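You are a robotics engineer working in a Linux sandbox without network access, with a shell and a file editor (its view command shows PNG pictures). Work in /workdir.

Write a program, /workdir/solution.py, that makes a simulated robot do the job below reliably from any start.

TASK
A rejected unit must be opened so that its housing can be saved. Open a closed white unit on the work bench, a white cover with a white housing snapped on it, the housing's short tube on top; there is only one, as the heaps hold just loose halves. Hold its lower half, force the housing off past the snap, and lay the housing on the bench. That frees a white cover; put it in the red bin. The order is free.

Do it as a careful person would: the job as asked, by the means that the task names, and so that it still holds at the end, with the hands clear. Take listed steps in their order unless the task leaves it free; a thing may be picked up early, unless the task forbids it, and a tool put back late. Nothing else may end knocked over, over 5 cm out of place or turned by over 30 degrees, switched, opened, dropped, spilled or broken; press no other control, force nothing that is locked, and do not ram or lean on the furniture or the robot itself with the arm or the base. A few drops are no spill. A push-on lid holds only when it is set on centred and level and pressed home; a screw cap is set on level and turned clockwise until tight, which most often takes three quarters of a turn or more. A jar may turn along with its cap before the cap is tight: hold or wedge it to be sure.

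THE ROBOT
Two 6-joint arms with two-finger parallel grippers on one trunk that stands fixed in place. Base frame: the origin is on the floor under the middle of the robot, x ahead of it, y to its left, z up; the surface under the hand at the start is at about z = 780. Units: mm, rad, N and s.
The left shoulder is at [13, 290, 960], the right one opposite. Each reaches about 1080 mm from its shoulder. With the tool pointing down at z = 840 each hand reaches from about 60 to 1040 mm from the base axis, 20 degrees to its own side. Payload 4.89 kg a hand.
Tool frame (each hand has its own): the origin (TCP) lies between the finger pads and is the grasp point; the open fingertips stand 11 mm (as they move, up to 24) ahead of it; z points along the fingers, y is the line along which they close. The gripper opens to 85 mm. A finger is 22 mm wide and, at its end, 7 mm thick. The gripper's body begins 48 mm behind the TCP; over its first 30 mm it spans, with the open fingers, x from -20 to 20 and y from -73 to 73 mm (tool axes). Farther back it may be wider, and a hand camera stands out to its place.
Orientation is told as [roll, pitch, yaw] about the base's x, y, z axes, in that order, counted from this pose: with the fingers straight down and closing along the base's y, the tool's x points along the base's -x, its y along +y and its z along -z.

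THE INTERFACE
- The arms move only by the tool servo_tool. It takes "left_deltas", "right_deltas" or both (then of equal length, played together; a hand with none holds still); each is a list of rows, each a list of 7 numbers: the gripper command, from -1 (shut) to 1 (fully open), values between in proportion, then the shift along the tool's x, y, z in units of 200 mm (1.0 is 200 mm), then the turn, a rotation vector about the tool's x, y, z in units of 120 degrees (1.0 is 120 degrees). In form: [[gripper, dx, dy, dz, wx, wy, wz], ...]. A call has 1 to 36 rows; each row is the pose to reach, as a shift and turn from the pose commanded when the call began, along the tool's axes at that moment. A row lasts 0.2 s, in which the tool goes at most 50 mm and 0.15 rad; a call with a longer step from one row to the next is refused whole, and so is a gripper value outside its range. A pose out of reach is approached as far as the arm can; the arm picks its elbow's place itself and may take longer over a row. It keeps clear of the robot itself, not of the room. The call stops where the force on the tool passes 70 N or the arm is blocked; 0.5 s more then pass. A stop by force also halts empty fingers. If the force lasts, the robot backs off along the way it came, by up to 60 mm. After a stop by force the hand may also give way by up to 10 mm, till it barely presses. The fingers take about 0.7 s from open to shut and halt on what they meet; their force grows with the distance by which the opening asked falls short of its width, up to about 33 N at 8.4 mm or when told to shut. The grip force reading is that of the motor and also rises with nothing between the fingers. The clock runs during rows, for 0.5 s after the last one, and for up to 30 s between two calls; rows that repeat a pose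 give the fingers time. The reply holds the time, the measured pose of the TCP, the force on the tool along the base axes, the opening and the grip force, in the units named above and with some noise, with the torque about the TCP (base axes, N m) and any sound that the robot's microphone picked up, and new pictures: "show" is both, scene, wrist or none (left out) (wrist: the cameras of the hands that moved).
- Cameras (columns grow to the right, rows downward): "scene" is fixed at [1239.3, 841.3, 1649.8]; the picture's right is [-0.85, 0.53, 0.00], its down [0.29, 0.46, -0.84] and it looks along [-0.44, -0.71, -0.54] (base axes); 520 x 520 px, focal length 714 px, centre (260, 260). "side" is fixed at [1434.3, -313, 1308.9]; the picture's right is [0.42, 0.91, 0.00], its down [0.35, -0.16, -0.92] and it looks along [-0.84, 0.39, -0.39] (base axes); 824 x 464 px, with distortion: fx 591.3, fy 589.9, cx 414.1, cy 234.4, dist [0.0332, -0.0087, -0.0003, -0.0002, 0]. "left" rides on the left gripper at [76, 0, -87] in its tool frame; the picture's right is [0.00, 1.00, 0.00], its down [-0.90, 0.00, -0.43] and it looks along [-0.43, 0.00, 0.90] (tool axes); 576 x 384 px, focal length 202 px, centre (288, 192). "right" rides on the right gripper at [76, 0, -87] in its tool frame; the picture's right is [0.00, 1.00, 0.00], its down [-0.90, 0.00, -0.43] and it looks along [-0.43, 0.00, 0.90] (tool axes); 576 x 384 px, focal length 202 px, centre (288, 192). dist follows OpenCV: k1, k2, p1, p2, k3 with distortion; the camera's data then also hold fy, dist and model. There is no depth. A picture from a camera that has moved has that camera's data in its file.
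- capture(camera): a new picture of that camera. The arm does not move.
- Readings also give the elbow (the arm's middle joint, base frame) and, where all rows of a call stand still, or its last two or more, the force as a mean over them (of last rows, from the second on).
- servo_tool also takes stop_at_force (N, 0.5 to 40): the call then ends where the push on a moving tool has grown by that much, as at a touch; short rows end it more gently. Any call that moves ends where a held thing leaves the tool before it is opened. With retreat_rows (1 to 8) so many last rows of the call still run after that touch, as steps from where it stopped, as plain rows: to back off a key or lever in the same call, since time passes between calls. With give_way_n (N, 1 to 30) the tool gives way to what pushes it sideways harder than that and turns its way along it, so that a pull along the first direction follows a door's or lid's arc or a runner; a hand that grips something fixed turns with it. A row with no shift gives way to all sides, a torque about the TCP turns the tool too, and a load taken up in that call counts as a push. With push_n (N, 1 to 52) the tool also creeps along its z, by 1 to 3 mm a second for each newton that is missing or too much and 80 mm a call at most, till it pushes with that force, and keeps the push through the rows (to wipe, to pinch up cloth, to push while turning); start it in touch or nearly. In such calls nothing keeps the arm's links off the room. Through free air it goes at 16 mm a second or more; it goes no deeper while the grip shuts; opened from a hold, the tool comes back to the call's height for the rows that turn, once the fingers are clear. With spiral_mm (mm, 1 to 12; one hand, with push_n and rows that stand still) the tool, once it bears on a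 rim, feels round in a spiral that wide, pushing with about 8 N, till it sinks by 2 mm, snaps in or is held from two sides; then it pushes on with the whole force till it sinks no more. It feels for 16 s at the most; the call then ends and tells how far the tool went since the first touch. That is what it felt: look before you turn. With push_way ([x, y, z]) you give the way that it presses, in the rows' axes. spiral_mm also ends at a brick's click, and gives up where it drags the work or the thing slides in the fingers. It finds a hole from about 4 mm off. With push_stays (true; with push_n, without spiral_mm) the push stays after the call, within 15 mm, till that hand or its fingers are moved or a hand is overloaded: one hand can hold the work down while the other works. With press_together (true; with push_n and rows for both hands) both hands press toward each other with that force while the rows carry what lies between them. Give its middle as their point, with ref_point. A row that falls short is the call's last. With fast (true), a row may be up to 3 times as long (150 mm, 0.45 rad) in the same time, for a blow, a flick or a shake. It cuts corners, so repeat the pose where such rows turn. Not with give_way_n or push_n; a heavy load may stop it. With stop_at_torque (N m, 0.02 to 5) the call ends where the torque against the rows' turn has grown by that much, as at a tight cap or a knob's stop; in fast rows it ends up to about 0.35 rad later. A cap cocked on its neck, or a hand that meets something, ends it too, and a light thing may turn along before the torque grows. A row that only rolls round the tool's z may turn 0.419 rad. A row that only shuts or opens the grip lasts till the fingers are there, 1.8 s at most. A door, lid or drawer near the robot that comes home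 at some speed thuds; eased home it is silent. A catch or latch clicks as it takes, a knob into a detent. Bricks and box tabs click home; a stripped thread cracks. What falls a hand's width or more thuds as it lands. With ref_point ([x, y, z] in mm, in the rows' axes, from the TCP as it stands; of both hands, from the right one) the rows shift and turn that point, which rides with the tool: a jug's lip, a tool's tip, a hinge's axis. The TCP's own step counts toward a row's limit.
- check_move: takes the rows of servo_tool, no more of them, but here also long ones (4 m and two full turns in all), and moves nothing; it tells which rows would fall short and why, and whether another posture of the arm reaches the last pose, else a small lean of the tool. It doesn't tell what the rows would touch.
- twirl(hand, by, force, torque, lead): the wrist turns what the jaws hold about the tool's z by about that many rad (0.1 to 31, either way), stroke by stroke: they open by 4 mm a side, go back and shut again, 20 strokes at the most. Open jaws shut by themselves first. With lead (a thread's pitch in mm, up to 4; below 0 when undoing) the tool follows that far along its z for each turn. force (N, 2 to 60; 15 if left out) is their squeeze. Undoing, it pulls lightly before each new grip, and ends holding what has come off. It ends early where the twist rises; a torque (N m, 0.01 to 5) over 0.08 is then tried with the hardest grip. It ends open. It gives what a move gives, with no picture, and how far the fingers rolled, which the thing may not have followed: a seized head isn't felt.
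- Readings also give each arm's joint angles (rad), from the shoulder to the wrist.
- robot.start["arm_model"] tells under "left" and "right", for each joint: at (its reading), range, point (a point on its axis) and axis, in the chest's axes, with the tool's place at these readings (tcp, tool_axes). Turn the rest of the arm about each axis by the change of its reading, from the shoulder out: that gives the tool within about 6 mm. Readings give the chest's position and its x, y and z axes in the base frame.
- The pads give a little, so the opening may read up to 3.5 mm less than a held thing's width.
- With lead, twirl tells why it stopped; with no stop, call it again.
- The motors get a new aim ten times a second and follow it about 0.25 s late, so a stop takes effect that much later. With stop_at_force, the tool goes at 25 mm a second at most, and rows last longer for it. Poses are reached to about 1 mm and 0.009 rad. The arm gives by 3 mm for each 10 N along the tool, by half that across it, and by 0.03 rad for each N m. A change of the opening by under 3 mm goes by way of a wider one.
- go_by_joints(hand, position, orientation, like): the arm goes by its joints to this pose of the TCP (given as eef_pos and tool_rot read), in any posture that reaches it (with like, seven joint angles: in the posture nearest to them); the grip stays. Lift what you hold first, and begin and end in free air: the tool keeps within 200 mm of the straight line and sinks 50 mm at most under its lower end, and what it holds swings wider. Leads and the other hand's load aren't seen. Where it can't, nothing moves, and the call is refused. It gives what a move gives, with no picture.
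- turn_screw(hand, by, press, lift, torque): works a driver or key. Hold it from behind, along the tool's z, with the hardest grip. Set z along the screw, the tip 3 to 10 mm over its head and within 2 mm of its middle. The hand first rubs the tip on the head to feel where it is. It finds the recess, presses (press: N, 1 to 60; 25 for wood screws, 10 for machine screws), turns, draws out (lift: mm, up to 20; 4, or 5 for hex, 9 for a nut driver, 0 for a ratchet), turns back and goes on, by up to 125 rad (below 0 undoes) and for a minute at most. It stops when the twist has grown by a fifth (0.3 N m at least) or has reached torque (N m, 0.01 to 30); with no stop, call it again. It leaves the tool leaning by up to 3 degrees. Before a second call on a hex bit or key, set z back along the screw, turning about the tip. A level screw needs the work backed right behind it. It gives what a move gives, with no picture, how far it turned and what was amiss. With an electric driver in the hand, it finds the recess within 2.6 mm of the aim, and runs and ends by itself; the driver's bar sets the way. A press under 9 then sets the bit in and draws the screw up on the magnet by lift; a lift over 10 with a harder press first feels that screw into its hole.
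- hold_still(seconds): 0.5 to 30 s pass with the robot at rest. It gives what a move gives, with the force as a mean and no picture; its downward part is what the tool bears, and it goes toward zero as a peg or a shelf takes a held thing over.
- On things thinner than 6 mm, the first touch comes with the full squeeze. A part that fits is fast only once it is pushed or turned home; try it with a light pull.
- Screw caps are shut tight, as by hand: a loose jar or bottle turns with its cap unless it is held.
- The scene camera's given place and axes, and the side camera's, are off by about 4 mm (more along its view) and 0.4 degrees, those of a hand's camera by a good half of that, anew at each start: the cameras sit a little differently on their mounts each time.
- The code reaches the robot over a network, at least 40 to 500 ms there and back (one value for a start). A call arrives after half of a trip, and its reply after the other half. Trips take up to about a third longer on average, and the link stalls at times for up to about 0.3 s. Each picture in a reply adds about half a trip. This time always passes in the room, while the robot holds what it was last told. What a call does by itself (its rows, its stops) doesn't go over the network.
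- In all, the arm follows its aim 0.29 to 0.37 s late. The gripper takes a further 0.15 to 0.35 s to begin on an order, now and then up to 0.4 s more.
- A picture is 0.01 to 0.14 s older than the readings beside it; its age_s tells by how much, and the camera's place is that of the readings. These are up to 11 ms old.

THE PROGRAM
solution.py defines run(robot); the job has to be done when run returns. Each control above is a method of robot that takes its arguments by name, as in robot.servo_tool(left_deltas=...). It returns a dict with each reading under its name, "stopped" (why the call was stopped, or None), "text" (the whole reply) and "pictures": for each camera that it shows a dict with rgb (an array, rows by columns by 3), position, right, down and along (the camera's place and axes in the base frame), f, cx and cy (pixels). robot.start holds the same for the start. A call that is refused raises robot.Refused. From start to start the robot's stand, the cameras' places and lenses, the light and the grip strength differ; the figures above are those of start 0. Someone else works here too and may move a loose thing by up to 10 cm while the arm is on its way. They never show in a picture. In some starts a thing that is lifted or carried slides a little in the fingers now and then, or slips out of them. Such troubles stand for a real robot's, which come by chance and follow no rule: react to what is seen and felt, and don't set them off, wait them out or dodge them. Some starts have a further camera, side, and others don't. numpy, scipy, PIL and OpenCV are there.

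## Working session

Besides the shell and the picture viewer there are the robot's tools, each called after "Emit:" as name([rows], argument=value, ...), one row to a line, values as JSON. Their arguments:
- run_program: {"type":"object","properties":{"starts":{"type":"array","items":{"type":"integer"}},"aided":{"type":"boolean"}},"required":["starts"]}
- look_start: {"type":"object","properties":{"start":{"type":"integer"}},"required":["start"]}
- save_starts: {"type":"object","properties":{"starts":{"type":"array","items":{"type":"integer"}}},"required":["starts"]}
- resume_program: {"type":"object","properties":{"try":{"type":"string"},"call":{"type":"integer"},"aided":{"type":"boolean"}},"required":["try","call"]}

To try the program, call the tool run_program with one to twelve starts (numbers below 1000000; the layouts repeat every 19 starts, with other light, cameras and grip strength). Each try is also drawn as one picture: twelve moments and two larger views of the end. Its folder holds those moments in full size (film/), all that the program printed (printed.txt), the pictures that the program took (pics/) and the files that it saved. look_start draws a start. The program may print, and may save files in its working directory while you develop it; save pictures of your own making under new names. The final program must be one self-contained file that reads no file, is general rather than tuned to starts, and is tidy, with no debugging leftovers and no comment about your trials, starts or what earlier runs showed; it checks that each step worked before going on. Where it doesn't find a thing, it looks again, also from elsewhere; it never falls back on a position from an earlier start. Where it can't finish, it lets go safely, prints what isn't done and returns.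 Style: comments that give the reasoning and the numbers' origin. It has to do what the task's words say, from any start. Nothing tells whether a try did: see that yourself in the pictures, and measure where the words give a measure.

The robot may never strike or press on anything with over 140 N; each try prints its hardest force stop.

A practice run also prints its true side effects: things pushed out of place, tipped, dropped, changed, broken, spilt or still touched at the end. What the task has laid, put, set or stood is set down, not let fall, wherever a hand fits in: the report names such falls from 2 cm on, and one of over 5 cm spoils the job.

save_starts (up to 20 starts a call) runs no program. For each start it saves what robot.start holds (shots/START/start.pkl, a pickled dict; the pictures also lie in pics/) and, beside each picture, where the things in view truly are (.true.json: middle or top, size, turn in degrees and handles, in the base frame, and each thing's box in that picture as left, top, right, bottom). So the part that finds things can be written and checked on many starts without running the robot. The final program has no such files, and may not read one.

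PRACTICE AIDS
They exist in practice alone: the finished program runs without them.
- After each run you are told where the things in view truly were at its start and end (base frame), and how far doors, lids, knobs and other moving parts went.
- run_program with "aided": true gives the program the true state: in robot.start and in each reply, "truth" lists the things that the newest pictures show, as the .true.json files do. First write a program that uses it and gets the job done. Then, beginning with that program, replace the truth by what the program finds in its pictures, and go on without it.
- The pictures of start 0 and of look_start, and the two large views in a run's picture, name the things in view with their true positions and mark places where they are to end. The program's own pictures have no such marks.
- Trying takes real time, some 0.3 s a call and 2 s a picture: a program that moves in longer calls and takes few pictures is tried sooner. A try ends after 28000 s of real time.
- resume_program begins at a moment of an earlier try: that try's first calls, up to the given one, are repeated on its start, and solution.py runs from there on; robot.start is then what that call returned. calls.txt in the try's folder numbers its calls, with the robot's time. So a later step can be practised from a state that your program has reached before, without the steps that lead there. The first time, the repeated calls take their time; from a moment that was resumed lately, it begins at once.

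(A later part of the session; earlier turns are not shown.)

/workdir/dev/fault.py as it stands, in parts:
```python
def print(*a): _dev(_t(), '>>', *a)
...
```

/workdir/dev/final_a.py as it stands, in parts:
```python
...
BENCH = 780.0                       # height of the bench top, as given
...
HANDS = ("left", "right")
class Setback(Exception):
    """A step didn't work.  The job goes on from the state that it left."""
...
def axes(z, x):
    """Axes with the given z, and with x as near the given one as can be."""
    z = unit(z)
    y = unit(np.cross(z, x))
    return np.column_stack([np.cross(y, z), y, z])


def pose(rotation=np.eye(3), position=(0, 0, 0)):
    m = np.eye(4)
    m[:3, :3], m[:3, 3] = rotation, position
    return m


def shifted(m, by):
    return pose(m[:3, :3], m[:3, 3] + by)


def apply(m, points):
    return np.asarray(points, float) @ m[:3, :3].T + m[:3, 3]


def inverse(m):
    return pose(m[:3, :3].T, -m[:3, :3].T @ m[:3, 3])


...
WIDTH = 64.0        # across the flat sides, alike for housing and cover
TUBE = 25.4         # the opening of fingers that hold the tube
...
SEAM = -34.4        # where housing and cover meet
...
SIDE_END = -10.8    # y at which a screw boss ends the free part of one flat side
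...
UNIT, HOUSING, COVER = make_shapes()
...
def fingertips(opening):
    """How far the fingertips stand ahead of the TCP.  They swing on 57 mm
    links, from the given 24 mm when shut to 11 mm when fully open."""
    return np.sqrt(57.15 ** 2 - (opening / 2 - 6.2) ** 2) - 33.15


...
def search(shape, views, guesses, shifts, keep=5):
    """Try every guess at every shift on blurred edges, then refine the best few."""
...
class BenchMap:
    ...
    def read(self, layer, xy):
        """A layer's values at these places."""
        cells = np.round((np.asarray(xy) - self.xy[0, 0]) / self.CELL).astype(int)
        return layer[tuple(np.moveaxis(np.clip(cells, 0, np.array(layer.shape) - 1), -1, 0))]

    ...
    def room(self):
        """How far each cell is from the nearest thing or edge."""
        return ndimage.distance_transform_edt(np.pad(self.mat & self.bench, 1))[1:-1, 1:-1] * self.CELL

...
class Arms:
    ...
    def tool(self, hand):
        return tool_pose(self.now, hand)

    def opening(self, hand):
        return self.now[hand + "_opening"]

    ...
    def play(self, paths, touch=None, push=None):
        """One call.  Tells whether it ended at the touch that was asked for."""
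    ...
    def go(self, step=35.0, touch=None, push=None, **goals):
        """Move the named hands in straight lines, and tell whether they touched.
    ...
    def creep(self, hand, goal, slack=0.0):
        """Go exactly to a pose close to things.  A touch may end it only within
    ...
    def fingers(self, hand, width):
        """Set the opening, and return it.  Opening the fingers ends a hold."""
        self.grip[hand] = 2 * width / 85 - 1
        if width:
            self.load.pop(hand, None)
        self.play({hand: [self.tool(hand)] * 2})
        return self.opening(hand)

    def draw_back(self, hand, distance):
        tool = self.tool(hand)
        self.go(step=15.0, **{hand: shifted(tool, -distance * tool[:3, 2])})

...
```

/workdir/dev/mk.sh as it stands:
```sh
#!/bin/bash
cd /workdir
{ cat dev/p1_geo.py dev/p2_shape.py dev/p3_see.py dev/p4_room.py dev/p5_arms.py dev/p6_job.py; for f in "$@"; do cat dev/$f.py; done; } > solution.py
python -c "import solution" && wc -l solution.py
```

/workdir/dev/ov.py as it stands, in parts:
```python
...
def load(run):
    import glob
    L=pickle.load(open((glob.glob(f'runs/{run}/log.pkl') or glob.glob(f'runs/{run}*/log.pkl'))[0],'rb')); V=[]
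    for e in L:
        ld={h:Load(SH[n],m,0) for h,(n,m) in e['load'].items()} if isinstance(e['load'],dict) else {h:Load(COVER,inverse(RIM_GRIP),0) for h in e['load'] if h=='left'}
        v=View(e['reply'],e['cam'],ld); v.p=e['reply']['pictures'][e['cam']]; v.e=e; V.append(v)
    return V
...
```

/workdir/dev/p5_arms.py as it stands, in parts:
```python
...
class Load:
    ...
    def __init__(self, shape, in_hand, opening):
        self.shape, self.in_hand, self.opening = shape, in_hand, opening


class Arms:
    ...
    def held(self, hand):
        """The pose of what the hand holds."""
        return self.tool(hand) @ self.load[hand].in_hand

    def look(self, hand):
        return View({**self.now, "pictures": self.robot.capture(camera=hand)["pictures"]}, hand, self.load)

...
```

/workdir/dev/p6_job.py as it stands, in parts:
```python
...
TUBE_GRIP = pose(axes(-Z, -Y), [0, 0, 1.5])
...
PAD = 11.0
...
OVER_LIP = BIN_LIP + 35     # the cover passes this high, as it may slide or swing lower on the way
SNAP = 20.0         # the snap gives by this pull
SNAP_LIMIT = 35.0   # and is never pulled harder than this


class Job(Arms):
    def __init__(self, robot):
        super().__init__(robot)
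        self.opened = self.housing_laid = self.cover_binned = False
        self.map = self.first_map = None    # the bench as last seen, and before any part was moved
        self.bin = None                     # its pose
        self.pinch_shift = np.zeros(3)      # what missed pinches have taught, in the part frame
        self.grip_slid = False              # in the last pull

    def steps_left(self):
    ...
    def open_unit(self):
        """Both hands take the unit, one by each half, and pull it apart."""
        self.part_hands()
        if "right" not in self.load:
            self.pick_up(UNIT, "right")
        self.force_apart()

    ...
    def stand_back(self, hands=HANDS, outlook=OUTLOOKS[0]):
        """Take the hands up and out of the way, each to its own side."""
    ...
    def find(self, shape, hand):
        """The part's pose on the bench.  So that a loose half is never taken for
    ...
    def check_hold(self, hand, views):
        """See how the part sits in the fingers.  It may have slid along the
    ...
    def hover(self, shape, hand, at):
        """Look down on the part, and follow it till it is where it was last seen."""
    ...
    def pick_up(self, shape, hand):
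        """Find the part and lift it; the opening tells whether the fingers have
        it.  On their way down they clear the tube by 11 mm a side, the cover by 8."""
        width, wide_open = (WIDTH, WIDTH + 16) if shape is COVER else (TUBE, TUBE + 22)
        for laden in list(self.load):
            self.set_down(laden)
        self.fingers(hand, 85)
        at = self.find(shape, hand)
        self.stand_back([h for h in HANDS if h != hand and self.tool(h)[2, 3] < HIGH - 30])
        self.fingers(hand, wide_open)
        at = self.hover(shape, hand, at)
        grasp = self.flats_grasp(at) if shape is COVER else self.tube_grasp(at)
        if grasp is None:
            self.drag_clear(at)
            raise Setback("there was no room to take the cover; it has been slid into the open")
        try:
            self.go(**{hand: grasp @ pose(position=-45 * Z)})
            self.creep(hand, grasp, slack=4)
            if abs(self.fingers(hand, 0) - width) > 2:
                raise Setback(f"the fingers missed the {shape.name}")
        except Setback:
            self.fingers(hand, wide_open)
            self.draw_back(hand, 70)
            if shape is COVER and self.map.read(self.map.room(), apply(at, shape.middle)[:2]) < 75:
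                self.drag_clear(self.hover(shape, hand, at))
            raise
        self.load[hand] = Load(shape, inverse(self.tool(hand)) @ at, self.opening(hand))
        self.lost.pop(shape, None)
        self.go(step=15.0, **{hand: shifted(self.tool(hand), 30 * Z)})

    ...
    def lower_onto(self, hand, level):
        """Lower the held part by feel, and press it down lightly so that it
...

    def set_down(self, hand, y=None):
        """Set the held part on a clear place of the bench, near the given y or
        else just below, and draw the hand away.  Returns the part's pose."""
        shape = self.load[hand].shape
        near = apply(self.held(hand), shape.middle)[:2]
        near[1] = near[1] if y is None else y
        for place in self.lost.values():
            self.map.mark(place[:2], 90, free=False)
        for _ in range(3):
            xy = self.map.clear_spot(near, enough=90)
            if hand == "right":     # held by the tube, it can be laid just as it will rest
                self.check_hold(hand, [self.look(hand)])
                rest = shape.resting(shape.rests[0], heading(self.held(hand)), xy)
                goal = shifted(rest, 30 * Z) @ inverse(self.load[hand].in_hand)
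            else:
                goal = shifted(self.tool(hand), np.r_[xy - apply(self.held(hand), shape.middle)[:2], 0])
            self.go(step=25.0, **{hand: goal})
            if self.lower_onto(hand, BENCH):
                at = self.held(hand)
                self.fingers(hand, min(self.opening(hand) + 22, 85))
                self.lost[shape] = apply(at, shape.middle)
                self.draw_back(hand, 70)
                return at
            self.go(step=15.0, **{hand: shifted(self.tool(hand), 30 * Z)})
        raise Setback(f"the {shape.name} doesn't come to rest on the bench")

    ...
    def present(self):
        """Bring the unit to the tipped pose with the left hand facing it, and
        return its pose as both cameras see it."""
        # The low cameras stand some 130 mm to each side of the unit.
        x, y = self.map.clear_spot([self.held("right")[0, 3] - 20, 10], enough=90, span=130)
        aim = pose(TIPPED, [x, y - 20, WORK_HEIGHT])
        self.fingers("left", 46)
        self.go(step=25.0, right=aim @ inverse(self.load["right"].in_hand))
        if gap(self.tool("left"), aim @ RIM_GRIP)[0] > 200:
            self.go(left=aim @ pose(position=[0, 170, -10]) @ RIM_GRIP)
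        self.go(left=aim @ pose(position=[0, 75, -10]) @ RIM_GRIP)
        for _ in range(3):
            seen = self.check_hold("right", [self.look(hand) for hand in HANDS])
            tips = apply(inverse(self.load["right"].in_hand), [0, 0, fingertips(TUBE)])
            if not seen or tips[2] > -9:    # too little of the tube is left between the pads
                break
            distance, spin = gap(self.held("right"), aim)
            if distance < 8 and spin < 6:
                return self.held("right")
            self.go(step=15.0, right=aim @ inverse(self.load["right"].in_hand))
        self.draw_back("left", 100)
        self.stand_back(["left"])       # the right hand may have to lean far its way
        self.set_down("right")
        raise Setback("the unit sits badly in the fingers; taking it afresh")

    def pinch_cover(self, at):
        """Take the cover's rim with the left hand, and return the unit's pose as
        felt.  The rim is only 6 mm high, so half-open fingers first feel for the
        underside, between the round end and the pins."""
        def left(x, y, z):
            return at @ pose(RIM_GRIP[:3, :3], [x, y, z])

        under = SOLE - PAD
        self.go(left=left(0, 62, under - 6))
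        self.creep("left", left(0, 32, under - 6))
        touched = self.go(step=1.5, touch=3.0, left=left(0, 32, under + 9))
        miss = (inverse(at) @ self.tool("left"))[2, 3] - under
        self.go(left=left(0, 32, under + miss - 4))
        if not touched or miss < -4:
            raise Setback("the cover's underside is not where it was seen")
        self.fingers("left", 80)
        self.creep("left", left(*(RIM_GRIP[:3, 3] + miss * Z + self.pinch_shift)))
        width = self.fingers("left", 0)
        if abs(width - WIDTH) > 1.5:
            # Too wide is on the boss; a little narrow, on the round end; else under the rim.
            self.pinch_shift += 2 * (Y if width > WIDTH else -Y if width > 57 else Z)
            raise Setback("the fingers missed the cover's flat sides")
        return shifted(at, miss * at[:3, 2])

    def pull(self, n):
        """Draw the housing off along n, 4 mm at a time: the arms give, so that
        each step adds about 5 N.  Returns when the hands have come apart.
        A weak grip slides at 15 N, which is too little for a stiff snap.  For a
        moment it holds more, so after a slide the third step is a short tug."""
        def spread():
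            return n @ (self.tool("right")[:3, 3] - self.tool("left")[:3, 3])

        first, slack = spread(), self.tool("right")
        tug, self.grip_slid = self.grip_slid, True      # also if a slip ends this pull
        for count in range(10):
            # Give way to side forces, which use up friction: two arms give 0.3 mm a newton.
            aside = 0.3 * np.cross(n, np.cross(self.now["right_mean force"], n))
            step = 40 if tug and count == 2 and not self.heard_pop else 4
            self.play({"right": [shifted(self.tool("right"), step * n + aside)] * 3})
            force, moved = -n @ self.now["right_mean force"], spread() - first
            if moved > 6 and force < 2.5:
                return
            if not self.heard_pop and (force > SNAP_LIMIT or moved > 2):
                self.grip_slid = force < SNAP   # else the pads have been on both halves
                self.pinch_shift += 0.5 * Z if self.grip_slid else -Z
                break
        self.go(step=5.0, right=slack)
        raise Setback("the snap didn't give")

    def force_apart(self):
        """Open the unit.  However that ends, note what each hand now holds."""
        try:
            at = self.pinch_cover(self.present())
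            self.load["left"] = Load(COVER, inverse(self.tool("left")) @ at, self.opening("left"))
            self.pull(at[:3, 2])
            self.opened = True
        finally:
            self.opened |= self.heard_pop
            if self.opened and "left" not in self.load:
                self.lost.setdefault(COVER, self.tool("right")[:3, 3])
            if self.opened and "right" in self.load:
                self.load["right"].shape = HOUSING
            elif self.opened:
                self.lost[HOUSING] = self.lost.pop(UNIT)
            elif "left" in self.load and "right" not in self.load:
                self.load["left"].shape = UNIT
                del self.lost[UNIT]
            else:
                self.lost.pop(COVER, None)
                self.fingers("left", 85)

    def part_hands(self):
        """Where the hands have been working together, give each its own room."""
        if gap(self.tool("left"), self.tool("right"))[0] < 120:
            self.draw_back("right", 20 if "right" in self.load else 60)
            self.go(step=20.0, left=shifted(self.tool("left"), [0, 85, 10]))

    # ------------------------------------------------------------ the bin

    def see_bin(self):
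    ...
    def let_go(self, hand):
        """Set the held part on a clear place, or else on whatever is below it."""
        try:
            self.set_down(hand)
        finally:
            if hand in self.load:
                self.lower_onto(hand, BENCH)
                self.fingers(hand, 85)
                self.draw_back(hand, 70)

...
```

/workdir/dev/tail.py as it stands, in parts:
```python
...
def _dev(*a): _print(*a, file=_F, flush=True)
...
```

```bash
cd /workdir && cat > dev/exp9.py <<'EOF'


BODY_GRIP = pose(axes(-Z, -Y), [0, SIDE_END + 2 + PAD, SEAM + 2.0 + fingertips(WIDTH)])
def _open(self):
    at = self.find(UNIT, 'right'); self.stand_back(['left'])
    at = self.hover(UNIT, 'right', at); n = at[:3, 2]
    for name, G, w in (('body', BODY_GRIP, 80), ('tube', TUBE_GRIP @ pose(position=-11 * Z), 47)):
        self.fingers('right', w)
        self.go(right=at @ G @ pose(position=-45 * Z)); self.creep('right', at @ G, slack=4)
        self.fingers('right', 0); z0 = n @ self.tool('right')[:3, 3]
        for k in range(12):
            self.play({'right': [shifted(self.tool('right'), -(1.5 if k < 2 else 0.8) * n)] * 4})
            f = self.now.get('right_mean force', self.now['right_ft_force'])
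            _dev('PUSH', name, '%.1f' % (n @ f), 'moved %.1f' % (z0 - n @ self.tool('right')[:3, 3]), self.opening('right'), self.now['right_grip_force'])
        self.fingers('right', w); self.draw_back('right', 60)
    self.pick_up(UNIT, 'right')
    at = self.pinch_cover(self.present()); n = at[:3, 2]; x = at[:3, 0]
    for k in range(8):
        self.play({'right': [shifted(self.tool('right'), 1.5 * x)] * 4})
        _dev('SIDE', at[:3, :3].T @ self.now.get('right_mean force', self.now['right_ft_force']), self.opening('left'), self.opening('right'), self.now['left_grip_force'], self.now['right_grip_force'], self.now.get('heard'))
        if self.opening('right') > 28: break
    for k in range(6):
        self.play({'right': [shifted(self.tool('right'), (4 if k < 2 else 2) * n)] * 4})
        _dev('PULL', at[:3, :3].T @ self.now.get('right_mean force', self.now['right_ft_force']), self.opening('left'), self.opening('right'), 'd %.1f' % (n @ (self.tool('right')[:3, 3] - self.tool('left')[:3, 3])), self.now.get('heard'))
    raise SystemExit
Job.open_unit = _open
EOF
dev/mk.sh tail exp9; rm -f dev.txt
```

```text
1388 solution.py
```

Emit:
run_program(starts=[110], aided=true)

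```text
start 110: the program ran to its end; ended at 194 s after 94 calls; force stops 0; side effects: belt cover is still touched; belt housing is still touched; picture: runs/049_start110/film.png
truly, at the start (base frame, mm): plastic cover middle [541.0, -157.0, 789.0], turned -89.0 degrees; reject bin middle [850.0, 115.0, 842.0], turned -90.0 degrees; spray bottle trigger middle [720.0, -353.0, 1005.0], turned to -0.0 degrees (shut 0.0, open 20.0); plastic housing middle [545.0, -147.0, 814.0], turned -89.0 degrees; spray bottle middle [720.0, -390.0, 915.0], turned -90.0 degrees; plastic cover middle [755.0, 367.0, 805.0], turned -71.0 degrees; plastic cover middle [800.0, 366.0, 809.0], turned -25.0 degrees; plastic cover middle [831.0, 435.0, 854.0], turned 115.0 degrees; plastic cover middle [774.0, 431.0, 802.0], turned -127.0 degrees; ink pad middle [729.0, -250.0, 784.0], turned -90.0 degrees
truly, at the end (base frame, mm): plastic cover middle [532.0, 9.0, 837.0], turned -90.0 degrees; reject bin middle [850.0, 115.0, 842.0], turned -90.0 degrees; plastic housing middle [534.0, -6.0, 860.0], turned -90.0 degrees; empty tape core middle [680.0, 0.0, 785.0], turned -90.0 degrees; lot card middle [735.0, -105.0, 781.0], turned -87.0 degrees; rubber stamp middle [800.0, -10.0, 819.0], turned -90.0 degrees; ink pad middle [729.0, -250.0, 784.0], turned -90.0 degrees; ink pad lid middle [803.0, -250.0, 783.0], turned to -0.0 degrees (shut 180.0, open 0.0); spray bottle trigger middle [720.0, -353.0, 1005.0], turned to -0.0 degrees (shut 0.0, open 20.0); plastic cover middle [755.0, 367.0, 805.0], turned -71.0 degrees; spray bottle middle [720.0, -390.0, 915.0], turned -90.0 degrees; open plastic bag middle [897.0, 255.0, 794.0]; plastic cover middle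 [800.0, 366.0, 809.0], turned -25.0 degrees
truly, parts that move: spray bottle trigger turns from 0 (shut) to 20 (open) degrees: -0 at the start, -0 to -0 on the way, -0 at the end; ink pad lid turns from 180 (shut) to 0 (open) degrees: -0 at the start, -0 to -0 on the way, -0 at the end
```

```bash
cd /workdir && grep -E 'PUSH|SIDE|PULL|>>|Error' runs/049_*/dev.txt | cut -c1-120
```

```text
PUSH body 2.2 moved 0.1 63.9 21.6
PUSH body 7.3 moved 0.3 63.9 20.9
PUSH body 7.7 moved 0.6 63.9 21.0
PUSH body 9.8 moved 0.7 63.9 19.8
PUSH body 12.3 moved 0.6 63.9 20.7
PUSH body 13.5 moved 1.5 63.9 20.9
PUSH body 13.4 moved 1.5 63.9 20.6
PUSH body 11.7 moved 3.6 63.9 20.3
PUSH body 12.3 moved 3.6 63.9 21.0
PUSH body 14.8 moved 3.6 63.9 20.7
PUSH body 17.0 moved 3.7 63.9 20.7
PUSH body 16.9 moved 3.7 63.9 20.2
PUSH tube 4.1 moved 0.3 25.7 20.3
PUSH tube 6.9 moved 0.3 25.7 21.4
PUSH tube 7.0 moved 0.4 25.7 20.6
PUSH tube 9.4 moved 0.5 25.7 20.8
PUSH tube 11.7 moved 0.7 25.7 21.2
PUSH tube 12.2 moved 1.1 25.7 20.4
PUSH tube 12.1 moved 1.2 25.7 20.6
PUSH tube 12.9 moved 1.9 25.7 20.7
PUSH tube 13.0 moved 2.7 25.7 20.9
PUSH tube 13.2 moved 3.2 25.7 20.6
PUSH tube 11.9 moved 5.6 25.7 20.5
PUSH tube 11.7 moved 5.6 25.7 20.9
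SIDE [-2.5 -0.   1.2] 64.1 25.6 21.0 20.7 None
SIDE [-5.1 -0.1  2. ] 64.1 25.6 21.0 20.7 None
SIDE [-7.3 -0.1  2.4] 64.1 25.6 21.0 20.9 None
SIDE [-9.9  0.7  2.8] 64.1 25.6 20.8 21.0 None
SIDE [-11.3   1.7   2. ] 64.1 25.6 21.0 20.4 None
SIDE [-14.    1.5   2.5] 64.1 25.6 20.9 20.8 None
SIDE [-17.1   1.4   3.1] 64.1 25.6 20.5 20.8 None
SIDE [-19.3   1.6   3.8] 64.1 25.6 20.4 20.7 None
PULL [-18.9   2.4  -1.1] 64.1 25.6 d 48.2 None
PULL [-17.2   2.3  -5.4] 64.1 25.6 d 49.0 None
PULL [-15.9   1.7  -8.8] 64.1 26.0 d 49.7 None
PULL [-15.4   2.1  -9.7] 64.1 26.0 d 49.9 None
PULL [-13.1   1.3 -10.9] 64.1 26.0 d 51.1 None
PULL [-13.4   0.1 -11.6] 64.1 26.3 d 52.3 None
```

```bash
cd /workdir && cp dev/p6_job.py dev/p6_before_tug.py && python - <<'EOF'
s = open('dev/p6_job.py').read()
def rep(a, b):
    global s
    assert s.count(a) == 1, (s.count(a), a)
    s = s.replace(a, b)
rep('''SNAP = 20.0         # the snap gives by this pull
SNAP_LIMIT = 35.0   # and is never pulled harder than this
''', '''FRICTION = 0.68     # a grip holds a pull of this share of its force reading, and slides at 0.72
''')
rep('''        self.grip_slid = False              # in the last pull
''', '')
rep('''        """Both hands take the unit, one by each half, and pull it apart."""
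        self.part_hands()
        if "right" not in self.load:
            self.pick_up(UNIT, "right")
''', '''        """Both hands take the unit, one by each half, and pull it apart.  After a
        setback it may have slid in the fingers, so it is always taken afresh."""
        self.part_hands()
        self.pick_up(UNIT, "right")
''')
rep('''        for laden in list(self.load):
            self.set_down(laden)
''', '''        for laden in list(self.load):
            self.stand_back([h for h in HANDS if h not in self.load])
            self.set_down(laden)
''')
rep('''                at = self.held(hand)
                self.fingers(hand, min(self.opening(hand) + 22, 85))
                self.lost[shape] = apply(at, shape.middle)
                self.draw_back(hand, 70)
                return at
''', '''                return self.release(hand)
''')
rep('''    def set_down(self, hand, y=None):
        """Set the held part on a clear place of the bench, near the given y or
        else just below, and draw the hand away.  Returns the part's pose."""
''', '''    def release(self, hand):
        """Let go, draw the hand away and return the part's pose."""
        shape, at = self.load[hand].shape, self.held(hand)
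        self.lost[shape] = apply(at, shape.middle)
        self.fingers(hand, min(self.opening(hand) + 22, 85))
        self.draw_back(hand, 70)
        return at

    def set_down(self, hand, y=None):
        """Set the held part on a clear place of the bench, near the given y or
        else just below, and return its pose."""
''')
rep('''            seen = self.check_hold("right", [self.look(hand) for hand in HANDS])
            tips = apply(inverse(self.load["right"].in_hand), [0, 0, fingertips(TUBE)])
            if not seen or tips[2] > -9:    # too little of the tube is left between the pads
                break
''', '''            if not self.check_hold("right", [self.look(hand) for hand in HANDS]):
                break
''')
rep('''        self.draw_back("left", 100)
        self.stand_back(["left"])       # the right hand may have to lean far its way
        self.set_down("right")
        raise Setback("the unit sits badly in the fingers; taking it afresh")
''', '''        raise Setback("the unit sits badly in the fingers")
''')
rep('''            raise Setback("the cover's underside is not where it was seen")
''', '''            raise Setback("the cover's underside is not where it was seen")
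        felt = shifted(at, miss * at[:3, 2])
        if apply(inverse(felt) @ self.tool("right"), [0, 0, fingertips(TUBE)])[2] > -15:
            raise Setback("too little of the tube is left between the pads")    # a tug may cost 11 mm
''')
rep('''        return shifted(at, miss * at[:3, 2])
''', '''        return felt
''')
a, b = s.index('    def pull(self, n):'), s.index('    def force_apart(self):')
s = s[:a] + '''    def pull(self, n):
        """Draw the housing off along n, in steps, till the hands come apart.  The
        arms give, so that each mm adds 1.3 N.  The snap needs up to 18 N, and a
        weak grip slides at 15 N.  For a moment it holds more, so a pull that
        comes near the grips' limit ends in a short tug."""
        def spread():
            return n @ (self.tool("right")[:3, 3] - self.tool("left")[:3, 3])

        def draw(by):
            # Side forces use up friction, so give way to them: 0.3 mm a newton.
            aside = 0.3 * np.cross(n, np.cross(self.now["right_mean force"], n))
            self.play({"right": [shifted(self.tool("right"), by * n + aside)] * 3})
            return -n @ self.now["right_mean force"]

        first, force = spread(), 0.0
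        limit = FRICTION * min(self.now[hand + "_grip_force"] for hand in HANDS)
        for _ in range(8):
            force = draw(min(4, (limit - force) / 1.3))
            moved = spread() - first
            if moved > 6 and force < 2.5:
                return
            if not self.heard_pop and (force > limit - 1.3 or moved > 2):
                break
        self.load["left"].firm = False
        if draw(40) > 2.5 or self.opening("left") < WIDTH - 2:
            raise Setback("the cover slid in the fingers")

''' + s[b:]
rep('''        """Where the hands have been working together, give each its own room."""
''', '''        """Where the hands have been working together, give each its own room.
        A rim that may have slid to the pads' very edge is not carried anywhere,
        but set down on the spot, to be taken afresh."""
        if "left" in self.load and not self.load["left"].firm:
            self.lower_onto("left", BENCH)
            self.release("left")
''')
rep('''                self.lower_onto(hand, BENCH)
                self.fingers(hand, 85)
                self.draw_back(hand, 70)
''', '''                self.lower_onto(hand, BENCH)
                self.release(hand)
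''')
open('dev/p6_job.py', 'w').write(s)
s = open('dev/p5_arms.py').read()
rep('''        self.shape, self.in_hand, self.opening = shape, in_hand, opening
''', '''        self.shape, self.in_hand, self.opening = shape, in_hand, opening
        self.firm = True
''')
open('dev/p5_arms.py', 'w').write(s)
EOF
grep -n "def leave" -A8 dev/p6_job.py; dev/mk.sh tail; rm -f dev.txt
```

```text
570:    def leave(self):
571-        """Let go of whatever is still held, and take the hands clear."""
572-        for step in [self.part_hands] + [lambda h=h: self.let_go(h) for h in self.load] + [self.stand_back]:
573-            try:
574-                step()
575-            except (Setback, self.robot.Refused) as why:
576-                print("While leaving:", why)
577-
578-
1370 solution.py
```

```bash
cd /workdir && python - <<'EOF'
s = open('dev/p6_job.py').read()
def rep(a, b):
    global s
    assert s.count(a) == 1, (s.count(a), a)
    s = s.replace(a, b)
rep('''        """Set the held part on a clear place, or else on whatever is below it."""
        try:
            self.set_down(hand)
''', '''        """Set what the hand holds on a clear place, or else on whatever is below it."""
        try:
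            if hand in self.load:
                self.set_down(hand)
''')
rep("[lambda h=h: self.let_go(h) for h in self.load]", "[lambda h=h: self.let_go(h) for h in HANDS]")
open('dev/p6_job.py', 'w').write(s)
EOF
dev/mk.sh tail; rm -f dev.txt
cat > dev/pulls.sh <<'EOF'
#!/bin/bash
for d in $(ls -d runs/$1_* | sort -t t -k3 -n); do echo "== $d $(tail -1 $d/dev.txt)"; python - $d <<'PY'
import sys,re,numpy as np
out=[];g=''
for l in open(sys.argv[1]+'/dev.txt'):
    if ' step ' in l:
        R=np.array(re.search(r'R \[(.*?)\]',l).group(1).split(),float); g=g or re.search(r'grip ([\d.]+)',l).group(1)
        out.append('%.0f%s'%((R[1]-R[2])/2**.5,'*(%s)'%re.search(r'open ([\d.]+)',l).group(1) if 'pop' in l else ''))
    elif '>>' in l: out.append('['+l.split('>> ')[1].strip().replace('Setback: ','').replace('the ','').replace('slipped out of','slip').replace(' hand','')[:46]+']')
    elif 'lower_onto' in l: out.append('v'+l.split()[2][0]+l.split()[3][0]+l.split()[4])
print(g,' '.join(out))
PY
done
EOF
chmod +x dev/pulls.sh
```

```text
1371 solution.py
```

Emit:
run_program(starts=[46,110,113,31,108,106,112,114], aided=true)

```text
start 46: the program ran to its end; ended at 207 s after 129 calls; force stops 0; side effects: none; picture: runs/050_start46/film.png
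truly, at the start (base frame, mm): plastic cover middle [541.0, -157.0, 789.0], turned -89.0 degrees; reject bin middle [850.0, 115.0, 842.0], turned -90.0 degrees; spray bottle trigger middle [720.0, -353.0, 1005.0], turned to -0.0 degrees (shut 0.0, open 20.0); plastic housing middle [545.0, -147.0, 814.0], turned -89.0 degrees; spray bottle middle [720.0, -390.0, 915.0], turned -90.0 degrees; ink pad middle [729.0, -250.0, 784.0], turned -90.0 degrees
truly, at the end (base frame, mm): plastic cover middle [849.0, 128.0, 794.0], turned -91.0 degrees; reject bin middle [850.0, 115.0, 842.0], turned -90.0 degrees; spray bottle trigger middle [720.0, -353.0, 1005.0], turned to -0.0 degrees (shut 0.0, open 20.0); plastic housing middle [530.0, -166.0, 797.0], turned -83.0 degrees; spray bottle middle [720.0, -390.0, 915.0], turned -90.0 degrees
truly, parts that move: spray bottle trigger turns from 0 (shut) to 20 (open) degrees: -0 at the start, -0 to -0 on the way, -0 at the end; ink pad lid turns from 180 (shut) to 0 (open) degrees: -0 at the start, -0 to -0 on the way, -0 at the end
Setback: the cover slipped out of the left hand
Done: housing on the bench, cover in the red bin.

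start 110: the program ran to its end; ended at 194 s after 98 calls; force stops 0; side effects: none; picture: runs/050_start110/film.png
truly, at the start (base frame, mm): plastic cover middle [541.0, -157.0, 789.0], turned -89.0 degrees; reject bin middle [850.0, 115.0, 842.0], turned -90.0 degrees; spray bottle trigger middle [720.0, -353.0, 1005.0], turned to -0.0 degrees (shut 0.0, open 20.0); plastic housing middle [545.0, -147.0, 814.0], turned -89.0 degrees; spray bottle middle [720.0, -390.0, 915.0], turned -90.0 degrees; plastic cover middle [755.0, 367.0, 805.0], turned -71.0 degrees; plastic cover middle [800.0, 366.0, 809.0], turned -25.0 degrees; plastic cover middle [831.0, 435.0, 854.0], turned 115.0 degrees; plastic cover middle [774.0, 431.0, 802.0], turned -127.0 degrees; ink pad middle [729.0, -250.0, 784.0], turned -90.0 degrees
truly, at the end (base frame, mm): plastic cover middle [848.0, 136.0, 793.0], turned -88.0 degrees; reject bin middle [850.0, 115.0, 842.0], turned -90.0 degrees; spray bottle trigger middle [720.0, -353.0, 1005.0], turned to -0.0 degrees (shut 0.0, open 20.0); plastic housing middle [528.0, -165.0, 797.0], turned -90.0 degrees; spray bottle middle [720.0, -390.0, 915.0], turned -90.0 degrees
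truly, parts that move: spray bottle trigger turns from 0 (shut) to 20 (open) degrees: -0 at the start, -0 to -0 on the way, -0 at the end; ink pad lid turns from 180 (shut) to 0 (open) degrees: -0 at the start, -0 to -0 on the way, -0 at the end
Done: housing on the bench, cover in the red bin.

start 113: the program ran to its end; ended at 307 s after 185 calls; force stops 0; side effects: none; picture: runs/050_start113/film.png
truly, at the start (base frame, mm): plastic cover middle [541.0, -157.0, 789.0], turned -89.0 degrees; reject bin middle [850.0, 115.0, 842.0], turned -90.0 degrees; spray bottle trigger middle [720.0, -353.0, 1005.0], turned to -0.0 degrees (shut 0.0, open 20.0); plastic housing middle [545.0, -147.0, 814.0], turned -89.0 degrees; spray bottle middle [720.0, -390.0, 915.0], turned -90.0 degrees; plastic cover middle [755.0, 367.0, 805.0], turned -71.0 degrees; ink pad middle [729.0, -250.0, 784.0], turned -90.0 degrees; plastic cover middle [800.0, 366.0, 809.0], turned -25.0 degrees; plastic cover middle [831.0, 435.0, 854.0], turned 115.0 degrees; plastic cover middle [774.0, 431.0, 802.0], turned -127.0 degrees; black pawl middle [829.0, 257.0, 782.0], turned -14.0 degrees; lot card middle [735.0, -105.0, 781.0], turned -87.0 degrees; black pawl middle [836.0, 283.0, 786.0], turned -158.0 degrees; black pawl middle [835.0, 271.0, 784.0], turned -79.0 degrees; black pawl middle [844.0, 259.0, 786.0], turned -135.0 degrees; empty tape core middle [680.0, 0.0, 785.0], turned -90.0 degrees
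truly, at the end (base frame, mm): plastic cover middle [847.0, 131.0, 793.0], turned -88.0 degrees; reject bin middle [850.0, 115.0, 842.0], turned -90.0 degrees; spray bottle trigger middle [720.0, -353.0, 1005.0], turned to -0.0 degrees (shut 0.0, open 20.0); plastic housing middle [506.0, -167.0, 797.0], turned -88.0 degrees; spray bottle middle [720.0, -390.0, 915.0], turned -90.0 degrees
truly, parts that move: spray bottle trigger turns from 0 (shut) to 20 (open) degrees: -0 at the start, -0 to -0 on the way, -0 at the end; ink pad lid turns from 180 (shut) to 0 (open) degrees: -0 at the start, -0 to -0 on the way, -0 at the end
Setback: too little of the tube is left between the pads
Setback: too little of the tube is left between the pads
Done: housing on the bench, cover in the red bin.

start 31: the program ran to its end; ended at 143 s after 92 calls; force stops 0; side effects: none; picture: runs/050_start31/film.png
truly, at the start (base frame, mm): plastic cover middle [591.0, -157.0, 789.0], turned -89.0 degrees; reject bin middle [900.0, 115.0, 842.0], turned -90.0 degrees; spray bottle trigger middle [770.0, -354.0, 1005.0], turned to -0.0 degrees (shut 0.0, open 20.0); plastic housing middle [595.0, -147.0, 814.0], turned -89.0 degrees
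truly, at the end (base frame, mm): plastic cover middle [910.0, 123.0, 793.0], turned -81.0 degrees; reject bin middle [900.0, 115.0, 842.0], turned -90.0 degrees; spray bottle trigger middle [770.0, -354.0, 1005.0], turned to -0.0 degrees (shut 0.0, open 20.0); plastic housing middle [577.0, -168.0, 797.0], turned -84.0 degrees; spray bottle middle [770.0, -390.0, 915.0], turned -90.0 degrees
truly, parts that move: spray bottle trigger turns from 0 (shut) to 20 (open) degrees: -0 at the start, -0 to -0 on the way, -0 at the end; ink pad lid turns from 180 (shut) to 0 (open) degrees: -0 at the start, -0 to -0 on the way, -0 at the end
Setback: the cover slipped out of the left hand
Done: housing on the bench, cover in the red bin.

start 108: the program ran to its end; ended at 164 s after 98 calls; force stops 0; side effects: none; picture: runs/050_start108/film.png
truly, at the start (base frame, mm): plastic cover middle [541.0, -157.0, 789.0], turned -89.0 degrees; reject bin middle [850.0, 115.0, 842.0], turned -90.0 degrees; spray bottle trigger middle [720.0, -353.0, 1005.0], turned to -0.0 degrees (shut 0.0, open 20.0); plastic housing middle [545.0, -147.0, 814.0], turned -89.0 degrees; spray bottle middle [720.0, -390.0, 915.0], turned -90.0 degrees
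truly, at the end (base frame, mm): plastic cover middle [848.0, 135.0, 793.0], turned -86.0 degrees; reject bin middle [850.0, 115.0, 842.0], turned -90.0 degrees; spray bottle trigger middle [720.0, -353.0, 1005.0], turned to -0.0 degrees (shut 0.0, open 20.0); plastic housing middle [530.0, -169.0, 797.0], turned -90.0 degrees; spray bottle middle [720.0, -390.0, 915.0], turned -90.0 degrees
truly, parts that move: spray bottle trigger turns from 0 (shut) to 20 (open) degrees: -0 at the start, -0 to -0 on the way, -0 at the end; ink pad lid turns from 180 (shut) to 0 (open) degrees: -0 at the start, -0 to -0 on the way, -0 at the end
Done: housing on the bench, cover in the red bin.

start 106: the program ran to its end; ended at 131 s after 72 calls; force stops 0; side effects: none; picture: runs/050_start106/film.png
truly, at the start (base frame, mm): plastic cover middle [541.0, -157.0, 789.0], turned -89.0 degrees; reject bin middle [850.0, 115.0, 842.0], turned -90.0 degrees; spray bottle trigger middle [720.0, -353.0, 1005.0], turned to -0.0 degrees (shut 0.0, open 20.0); plastic housing middle [545.0, -147.0, 814.0], turned -89.0 degrees; spray bottle middle [720.0, -390.0, 915.0], turned -90.0 degrees
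truly, at the end (base frame, mm): plastic cover middle [872.0, 115.0, 794.0], turned 82.0 degrees; reject bin middle [850.0, 115.0, 842.0], turned -90.0 degrees; spray bottle trigger middle [720.0, -353.0, 1005.0], turned to -0.0 degrees (shut 0.0, open 20.0); plastic housing middle [524.0, -114.0, 797.0], turned -87.0 degrees; spray bottle middle [720.0, -390.0, 915.0], turned -90.0 degrees
truly, parts that move: spray bottle trigger turns from 0 (shut) to 20 (open) degrees: -0 at the start, -0 to -0 on the way, -0 at the end; ink pad lid turns from 180 (shut) to 0 (open) degrees: -0 at the start, -0 to -0 on the way, -0 at the end
Done: housing on the bench, cover in the red bin.

start 112: the program ran to its end; ended at 148 s after 87 calls; force stops 0; side effects: none; picture: runs/050_start112/film.png
truly, at the start (base frame, mm): plastic cover middle [541.0, -157.0, 789.0], turned -89.0 degrees; reject bin middle [850.0, 115.0, 842.0], turned -90.0 degrees; spray bottle trigger middle [720.0, -353.0, 1005.0], turned to -0.0 degrees (shut 0.0, open 20.0); plastic housing middle [545.0, -147.0, 814.0], turned -89.0 degrees; spray bottle middle [720.0, -390.0, 915.0], turned -90.0 degrees; empty tape core middle [680.0, 0.0, 785.0], turned -90.0 degrees
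truly, at the end (base frame, mm): plastic cover middle [860.0, 132.0, 793.0], turned -71.0 degrees; reject bin middle [850.0, 115.0, 842.0], turned -90.0 degrees; spray bottle trigger middle [720.0, -353.0, 1005.0], turned to -0.0 degrees (shut 0.0, open 20.0); plastic housing middle [534.0, -114.0, 797.0], turned -90.0 degrees; spray bottle middle [720.0, -390.0, 915.0], turned -90.0 degrees
truly, parts that move: spray bottle trigger turns from 0 (shut) to 20 (open) degrees: -0 at the start, -0 to -0 on the way, -0 at the end; ink pad lid turns from 180 (shut) to 0 (open) degrees: -0 at the start, -0 to -0 on the way, -0 at the end
Setback: the cover slipped out of the left hand
Setback: the cover slipped out of the left hand
Done: housing on the bench, cover in the red bin.

start 114: the program ran to its end; ended at 120 s after 71 calls; force stops 0; side effects: none; picture: runs/050_start114/film.png
truly, at the start (base frame, mm): plastic cover middle [641.0, -157.0, 789.0], turned -89.0 degrees; reject bin middle [950.0, 115.0, 842.0], turned -90.0 degrees; spray bottle trigger middle [820.0, -354.0, 1005.0], turned to -0.0 degrees (shut 0.0, open 20.0); plastic housing middle [645.0, -147.0, 814.0], turned -89.0 degrees; spray bottle middle [820.0, -390.0, 915.0], turned -90.0 degrees
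truly, at the end (base frame, mm): plastic cover middle [969.0, 106.0, 794.0], turned 87.0 degrees; reject bin middle [950.0, 115.0, 842.0], turned -90.0 degrees; plastic housing middle [627.0, -112.0, 797.0], turned -89.0 degrees; spray bottle trigger middle [820.0, -354.0, 1005.0], turned to -0.0 degrees (shut 0.0, open 20.0)
truly, parts that move: spray bottle trigger turns from 0 (shut) to 20 (open) degrees: -0 at the start, -0 to -0 on the way, -0 at the end; ink pad lid turns from 180 (shut) to 0 (open) degrees: -0 at the start, -0 to -0 on the way, -0 at the end; top bench drawer unit drawer slides from 0 (shut) to 455 (open) mm: 0 at the start, 0 to 0 on the way, 0 at the end
Setback: the cover slipped out of the left hand
Done: housing on the bench, cover in the red bin.
```

```bash
cd /workdir && dev/pulls.sh 050
```

```text
== runs/050_start31 time 143.2
22.8 6 11 15 -0*(64.0) vlT-1.1 vrT0.6 [cover slip left] [Done: housing on bench, cover in red bin.]
== runs/050_start46 time 206.8
20.6 5 11 13 -1*(64.1) vlT-3.5 vrT3.6 [cover slip left] vlT-9.9 [Done: housing on bench, cover in red bin.]
== runs/050_start106 time 131.2
24.0 6 12 3*(64.0) 0 vrT0.3 vlT3.1 [Done: housing on bench, cover in red bin.]
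== runs/050_start108 time 164.1
21.1 6 12 14 -0*(64.2) vlT1.1 vrT-2.4 vlT-6.0 [Done: housing on bench, cover in red bin.]
== runs/050_start110 time 193.5
20.9 5 11 13 15 -0*(63.6) vlT-2.8 vrT1.2 vlT-4.4 [Done: housing on bench, cover in red bin.]
== runs/050_start112 time 148.2
25.1 6 11 1*(64.0) [cover slip left] vrT-0.7 [cover slip left] [Done: housing on bench, cover in red bin.]
== runs/050_start113 time 306.9
21.0 [too little of tube is left between pads] vrT-6.2 [too little of tube is left between pads] vrT-6.6 4 9 15 -0*(64.1) vlT2.5 vrT-5.5 vlT-5.6 [Done: housing on bench, cover in red bin.]
== runs/050_start114 time 119.5
30.2 5 10 15 0*(64.3) vrT0.9 [cover slip left] [Done: housing on bench, cover in red bin.]
```

```bash
cd /workdir && grep -E 'check_hold|miss|>>|fingers|lost' runs/050_start113/dev.txt | cut -c1-170 | head -30;  grep -E 'check_hold|lower|>>|fingers|lost' runs/050_start31/dev.txt | cut -c1-170 | tail -8;  grep -E 'check_hold|lower|>>|fingers|lost' runs/050_start112/dev.txt | cut -c1-170 | tail -8; grep -E 'check_hold|lower|>>|fingers|lost' runs/050_start114/dev.txt | cut -c1-170 | tail -5
```

```text
 23.0 fingers right 25.8
 34.4 check_hold right True off [-6.2  0.2 21.4] rot [  0.5 -11.   -0. ]
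 37.4 check_hold right True off [-5.8  1.9 21.7] rot [  2.1 -12.6   0.3]
 49.8 >> Setback: too little of the tube is left between the pads
 59.2 check_hold right True off [-5.7  2.3 22.7] rot [  1.1 -15.7   0.1]
 97.3 fingers right 25.6
108.7 check_hold right True off [-3.1  0.7 21.9] rot [ 1.2 -9.7 -6.3]
112.0 check_hold right True off [-4.2  1.6 23.6] rot [  1.3 -12.   -4.9]
124.5 >> Setback: too little of the tube is left between the pads
133.9 check_hold right True off [-3.5  2.4 25.1] rot [ -0.1 -14.9  -5.2]
171.0 fingers right 25.6
182.4 check_hold right True off [-3.   1.7  5.5] rot [ 1.2  1.5 -0.9]
198.9 fingers left 64.1
198.9 miss 5.1 tcp [  0.5   9.3 -46.4]
212.4 check_hold right True off [-3.3  1.7  5.9] rot [-0.6  0.5 -1.1]
264.8 fingers left 63.7
271.1 check_hold left True off [ 1.3 -2.7 20.8] rot [ 10.8 -99.6 -10.3]
306.9 >> Done: housing on the bench, cover in the red bin.
 59.6 lower_onto left True -1.1
 62.9 check_hold right True off [ 1.8 -0.   4.6] rot [ 0.1 -3.9 -0.5]
 70.7 lower_onto right True 0.6
111.6 fingers left 64.0
117.5 check_hold left True off [-5.7  0.8 24.7] rot [  -1.2 -119.6    4. ]
128.7 lost {'cover': array([913.6, 125.9, 840.9])} stopped in row 8 (left hand): the held thing left the tool; the commanded pose is now the measured one
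131.8 >> Setback: the cover slipped out of the left hand
143.2 >> Done: housing on the bench, cover in the red bin.
 61.2 >> Setback: the cover slipped out of the left hand
 61.2 check_hold right True off [-1.2 -2.1 -0.9] rot [ 1.2  1.6 -1.2]
 69.5 lower_onto right True -0.7
112.6 fingers left 64.0
119.2 check_hold left True off [ 2.7 -0.4 14.9] rot [   5.5 -101.3   -4.9]
131.8 lost {'cover': array([869.1, 129.7, 834.1])} stopped in row 9 (left hand): the held thing left the tool; the commanded pose is now the measured one
135.3 >> Setback: the cover slipped out of the left hand
148.2 >> Done: housing on the bench, cover in the red bin.
 70.2 lower_onto right True 0.9
 88.4 check_hold left False off [-0.1 -0.5  0.1] rot [0.2 0.2 0.2]
103.2 lost {'cover': array([959.4, 147.3, 834.4])} stopped in row 8 (left hand): the held thing left the tool; the commanded pose is now the measured one
106.9 >> Setback: the cover slipped out of the left hand
119.5 >> Done: housing on the bench, cover in the red bin.
```

```bash
cd /workdir && grep -H "lost {" runs/0{12,13,14,15,24,28,33,40,50}_*/dev.txt 2>/dev/null | grep "'cover'" | sed "s/runs.//; s/.dev.txt//; s/lost {.*'cover': array//; s/(left hand).*//" | cut -c1-110
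```

```text
012_start2:292.1 ([626. , 128. , 890.7])}
012_start2:378.6 ([617.2, 122.6, 885.4])}
012_start2:416.3 ([713.1, 112.8, 889.4])}
012_start2:532.4 ([690.4, 120.1, 898.7])}
013_start10: 96.1 ([799.4, 121. , 904.6])} stopped in row 9 
013_start11: 98.0 ([530.5,  98.7, 884.7])} stopped in row 1 
013_start11:142.0 ([833.7, 110.8, 883.6])} stopped in row 12 
013_start12: 73.8 ([578.7,  99.5, 837.6])} stopped in row 6 
028_start10: 90.0 ([569.8, 101.1, 885.1])} stopped in row 3 
028_start10:135.5 ([790.9, 114. , 885.7])} stopped in row 8 
028_start10:189.6 ([686.4, 130. , 868.5])} stopped in row 1 
028_start26: 63.4 ([579.7,  97.8, 839.3])} stopped in row 6 
028_start30: 64.1 ([519.7,  97.4, 841. ])} stopped in row 6 
028_start5:184.3 ([815.9, 124.7, 906.1])} stopped in row 12 
033_start112: 87.8 ([587.6, 102.1, 913.8])} stopped in row 7 
033_start112:131.0 ([852.5, 119. , 902.3])} stopped in row 13 
033_start113:381.3 ([468.5,  99.6, 842. ])} stopped in row 6 
033_start113:446.4 ([845.1, 130.2, 896. ])} stopped in row 2 
033_start114: 90.2 ([730.5, 106.9, 923.6])} stopped in row 11 
033_start114:129.0 ([940. , 115.1, 899.7])} stopped in row 12 
033_start46: 92.3 ([752.9, 111.1, 926.2])} stopped in row 9 
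040_start31:109.0 ([557.6, 102.1, 908.6])} stopped in row 4 
040_start31:139.0 ([567.8, 249.8, 892.9])} stopped in row 1 
040_start46: 92.9 ([512.6,  15.1, 829.7])} stopped in row 3 
050_start112: 61.2 ([534.7,  96.4, 842.1])} stopped in row 6 
050_start112:131.8 ([869.1, 129.7, 834.1])} stopped in row 9 
050_start114:103.2 ([959.4, 147.3, 834.4])} stopped in row 8 
050_start31:128.7 ([913.6, 125.9, 840.9])} stopped in row 8 
050_start46:124.5 ([799.4, 114.7, 897.6])} stopped in row 11 
```

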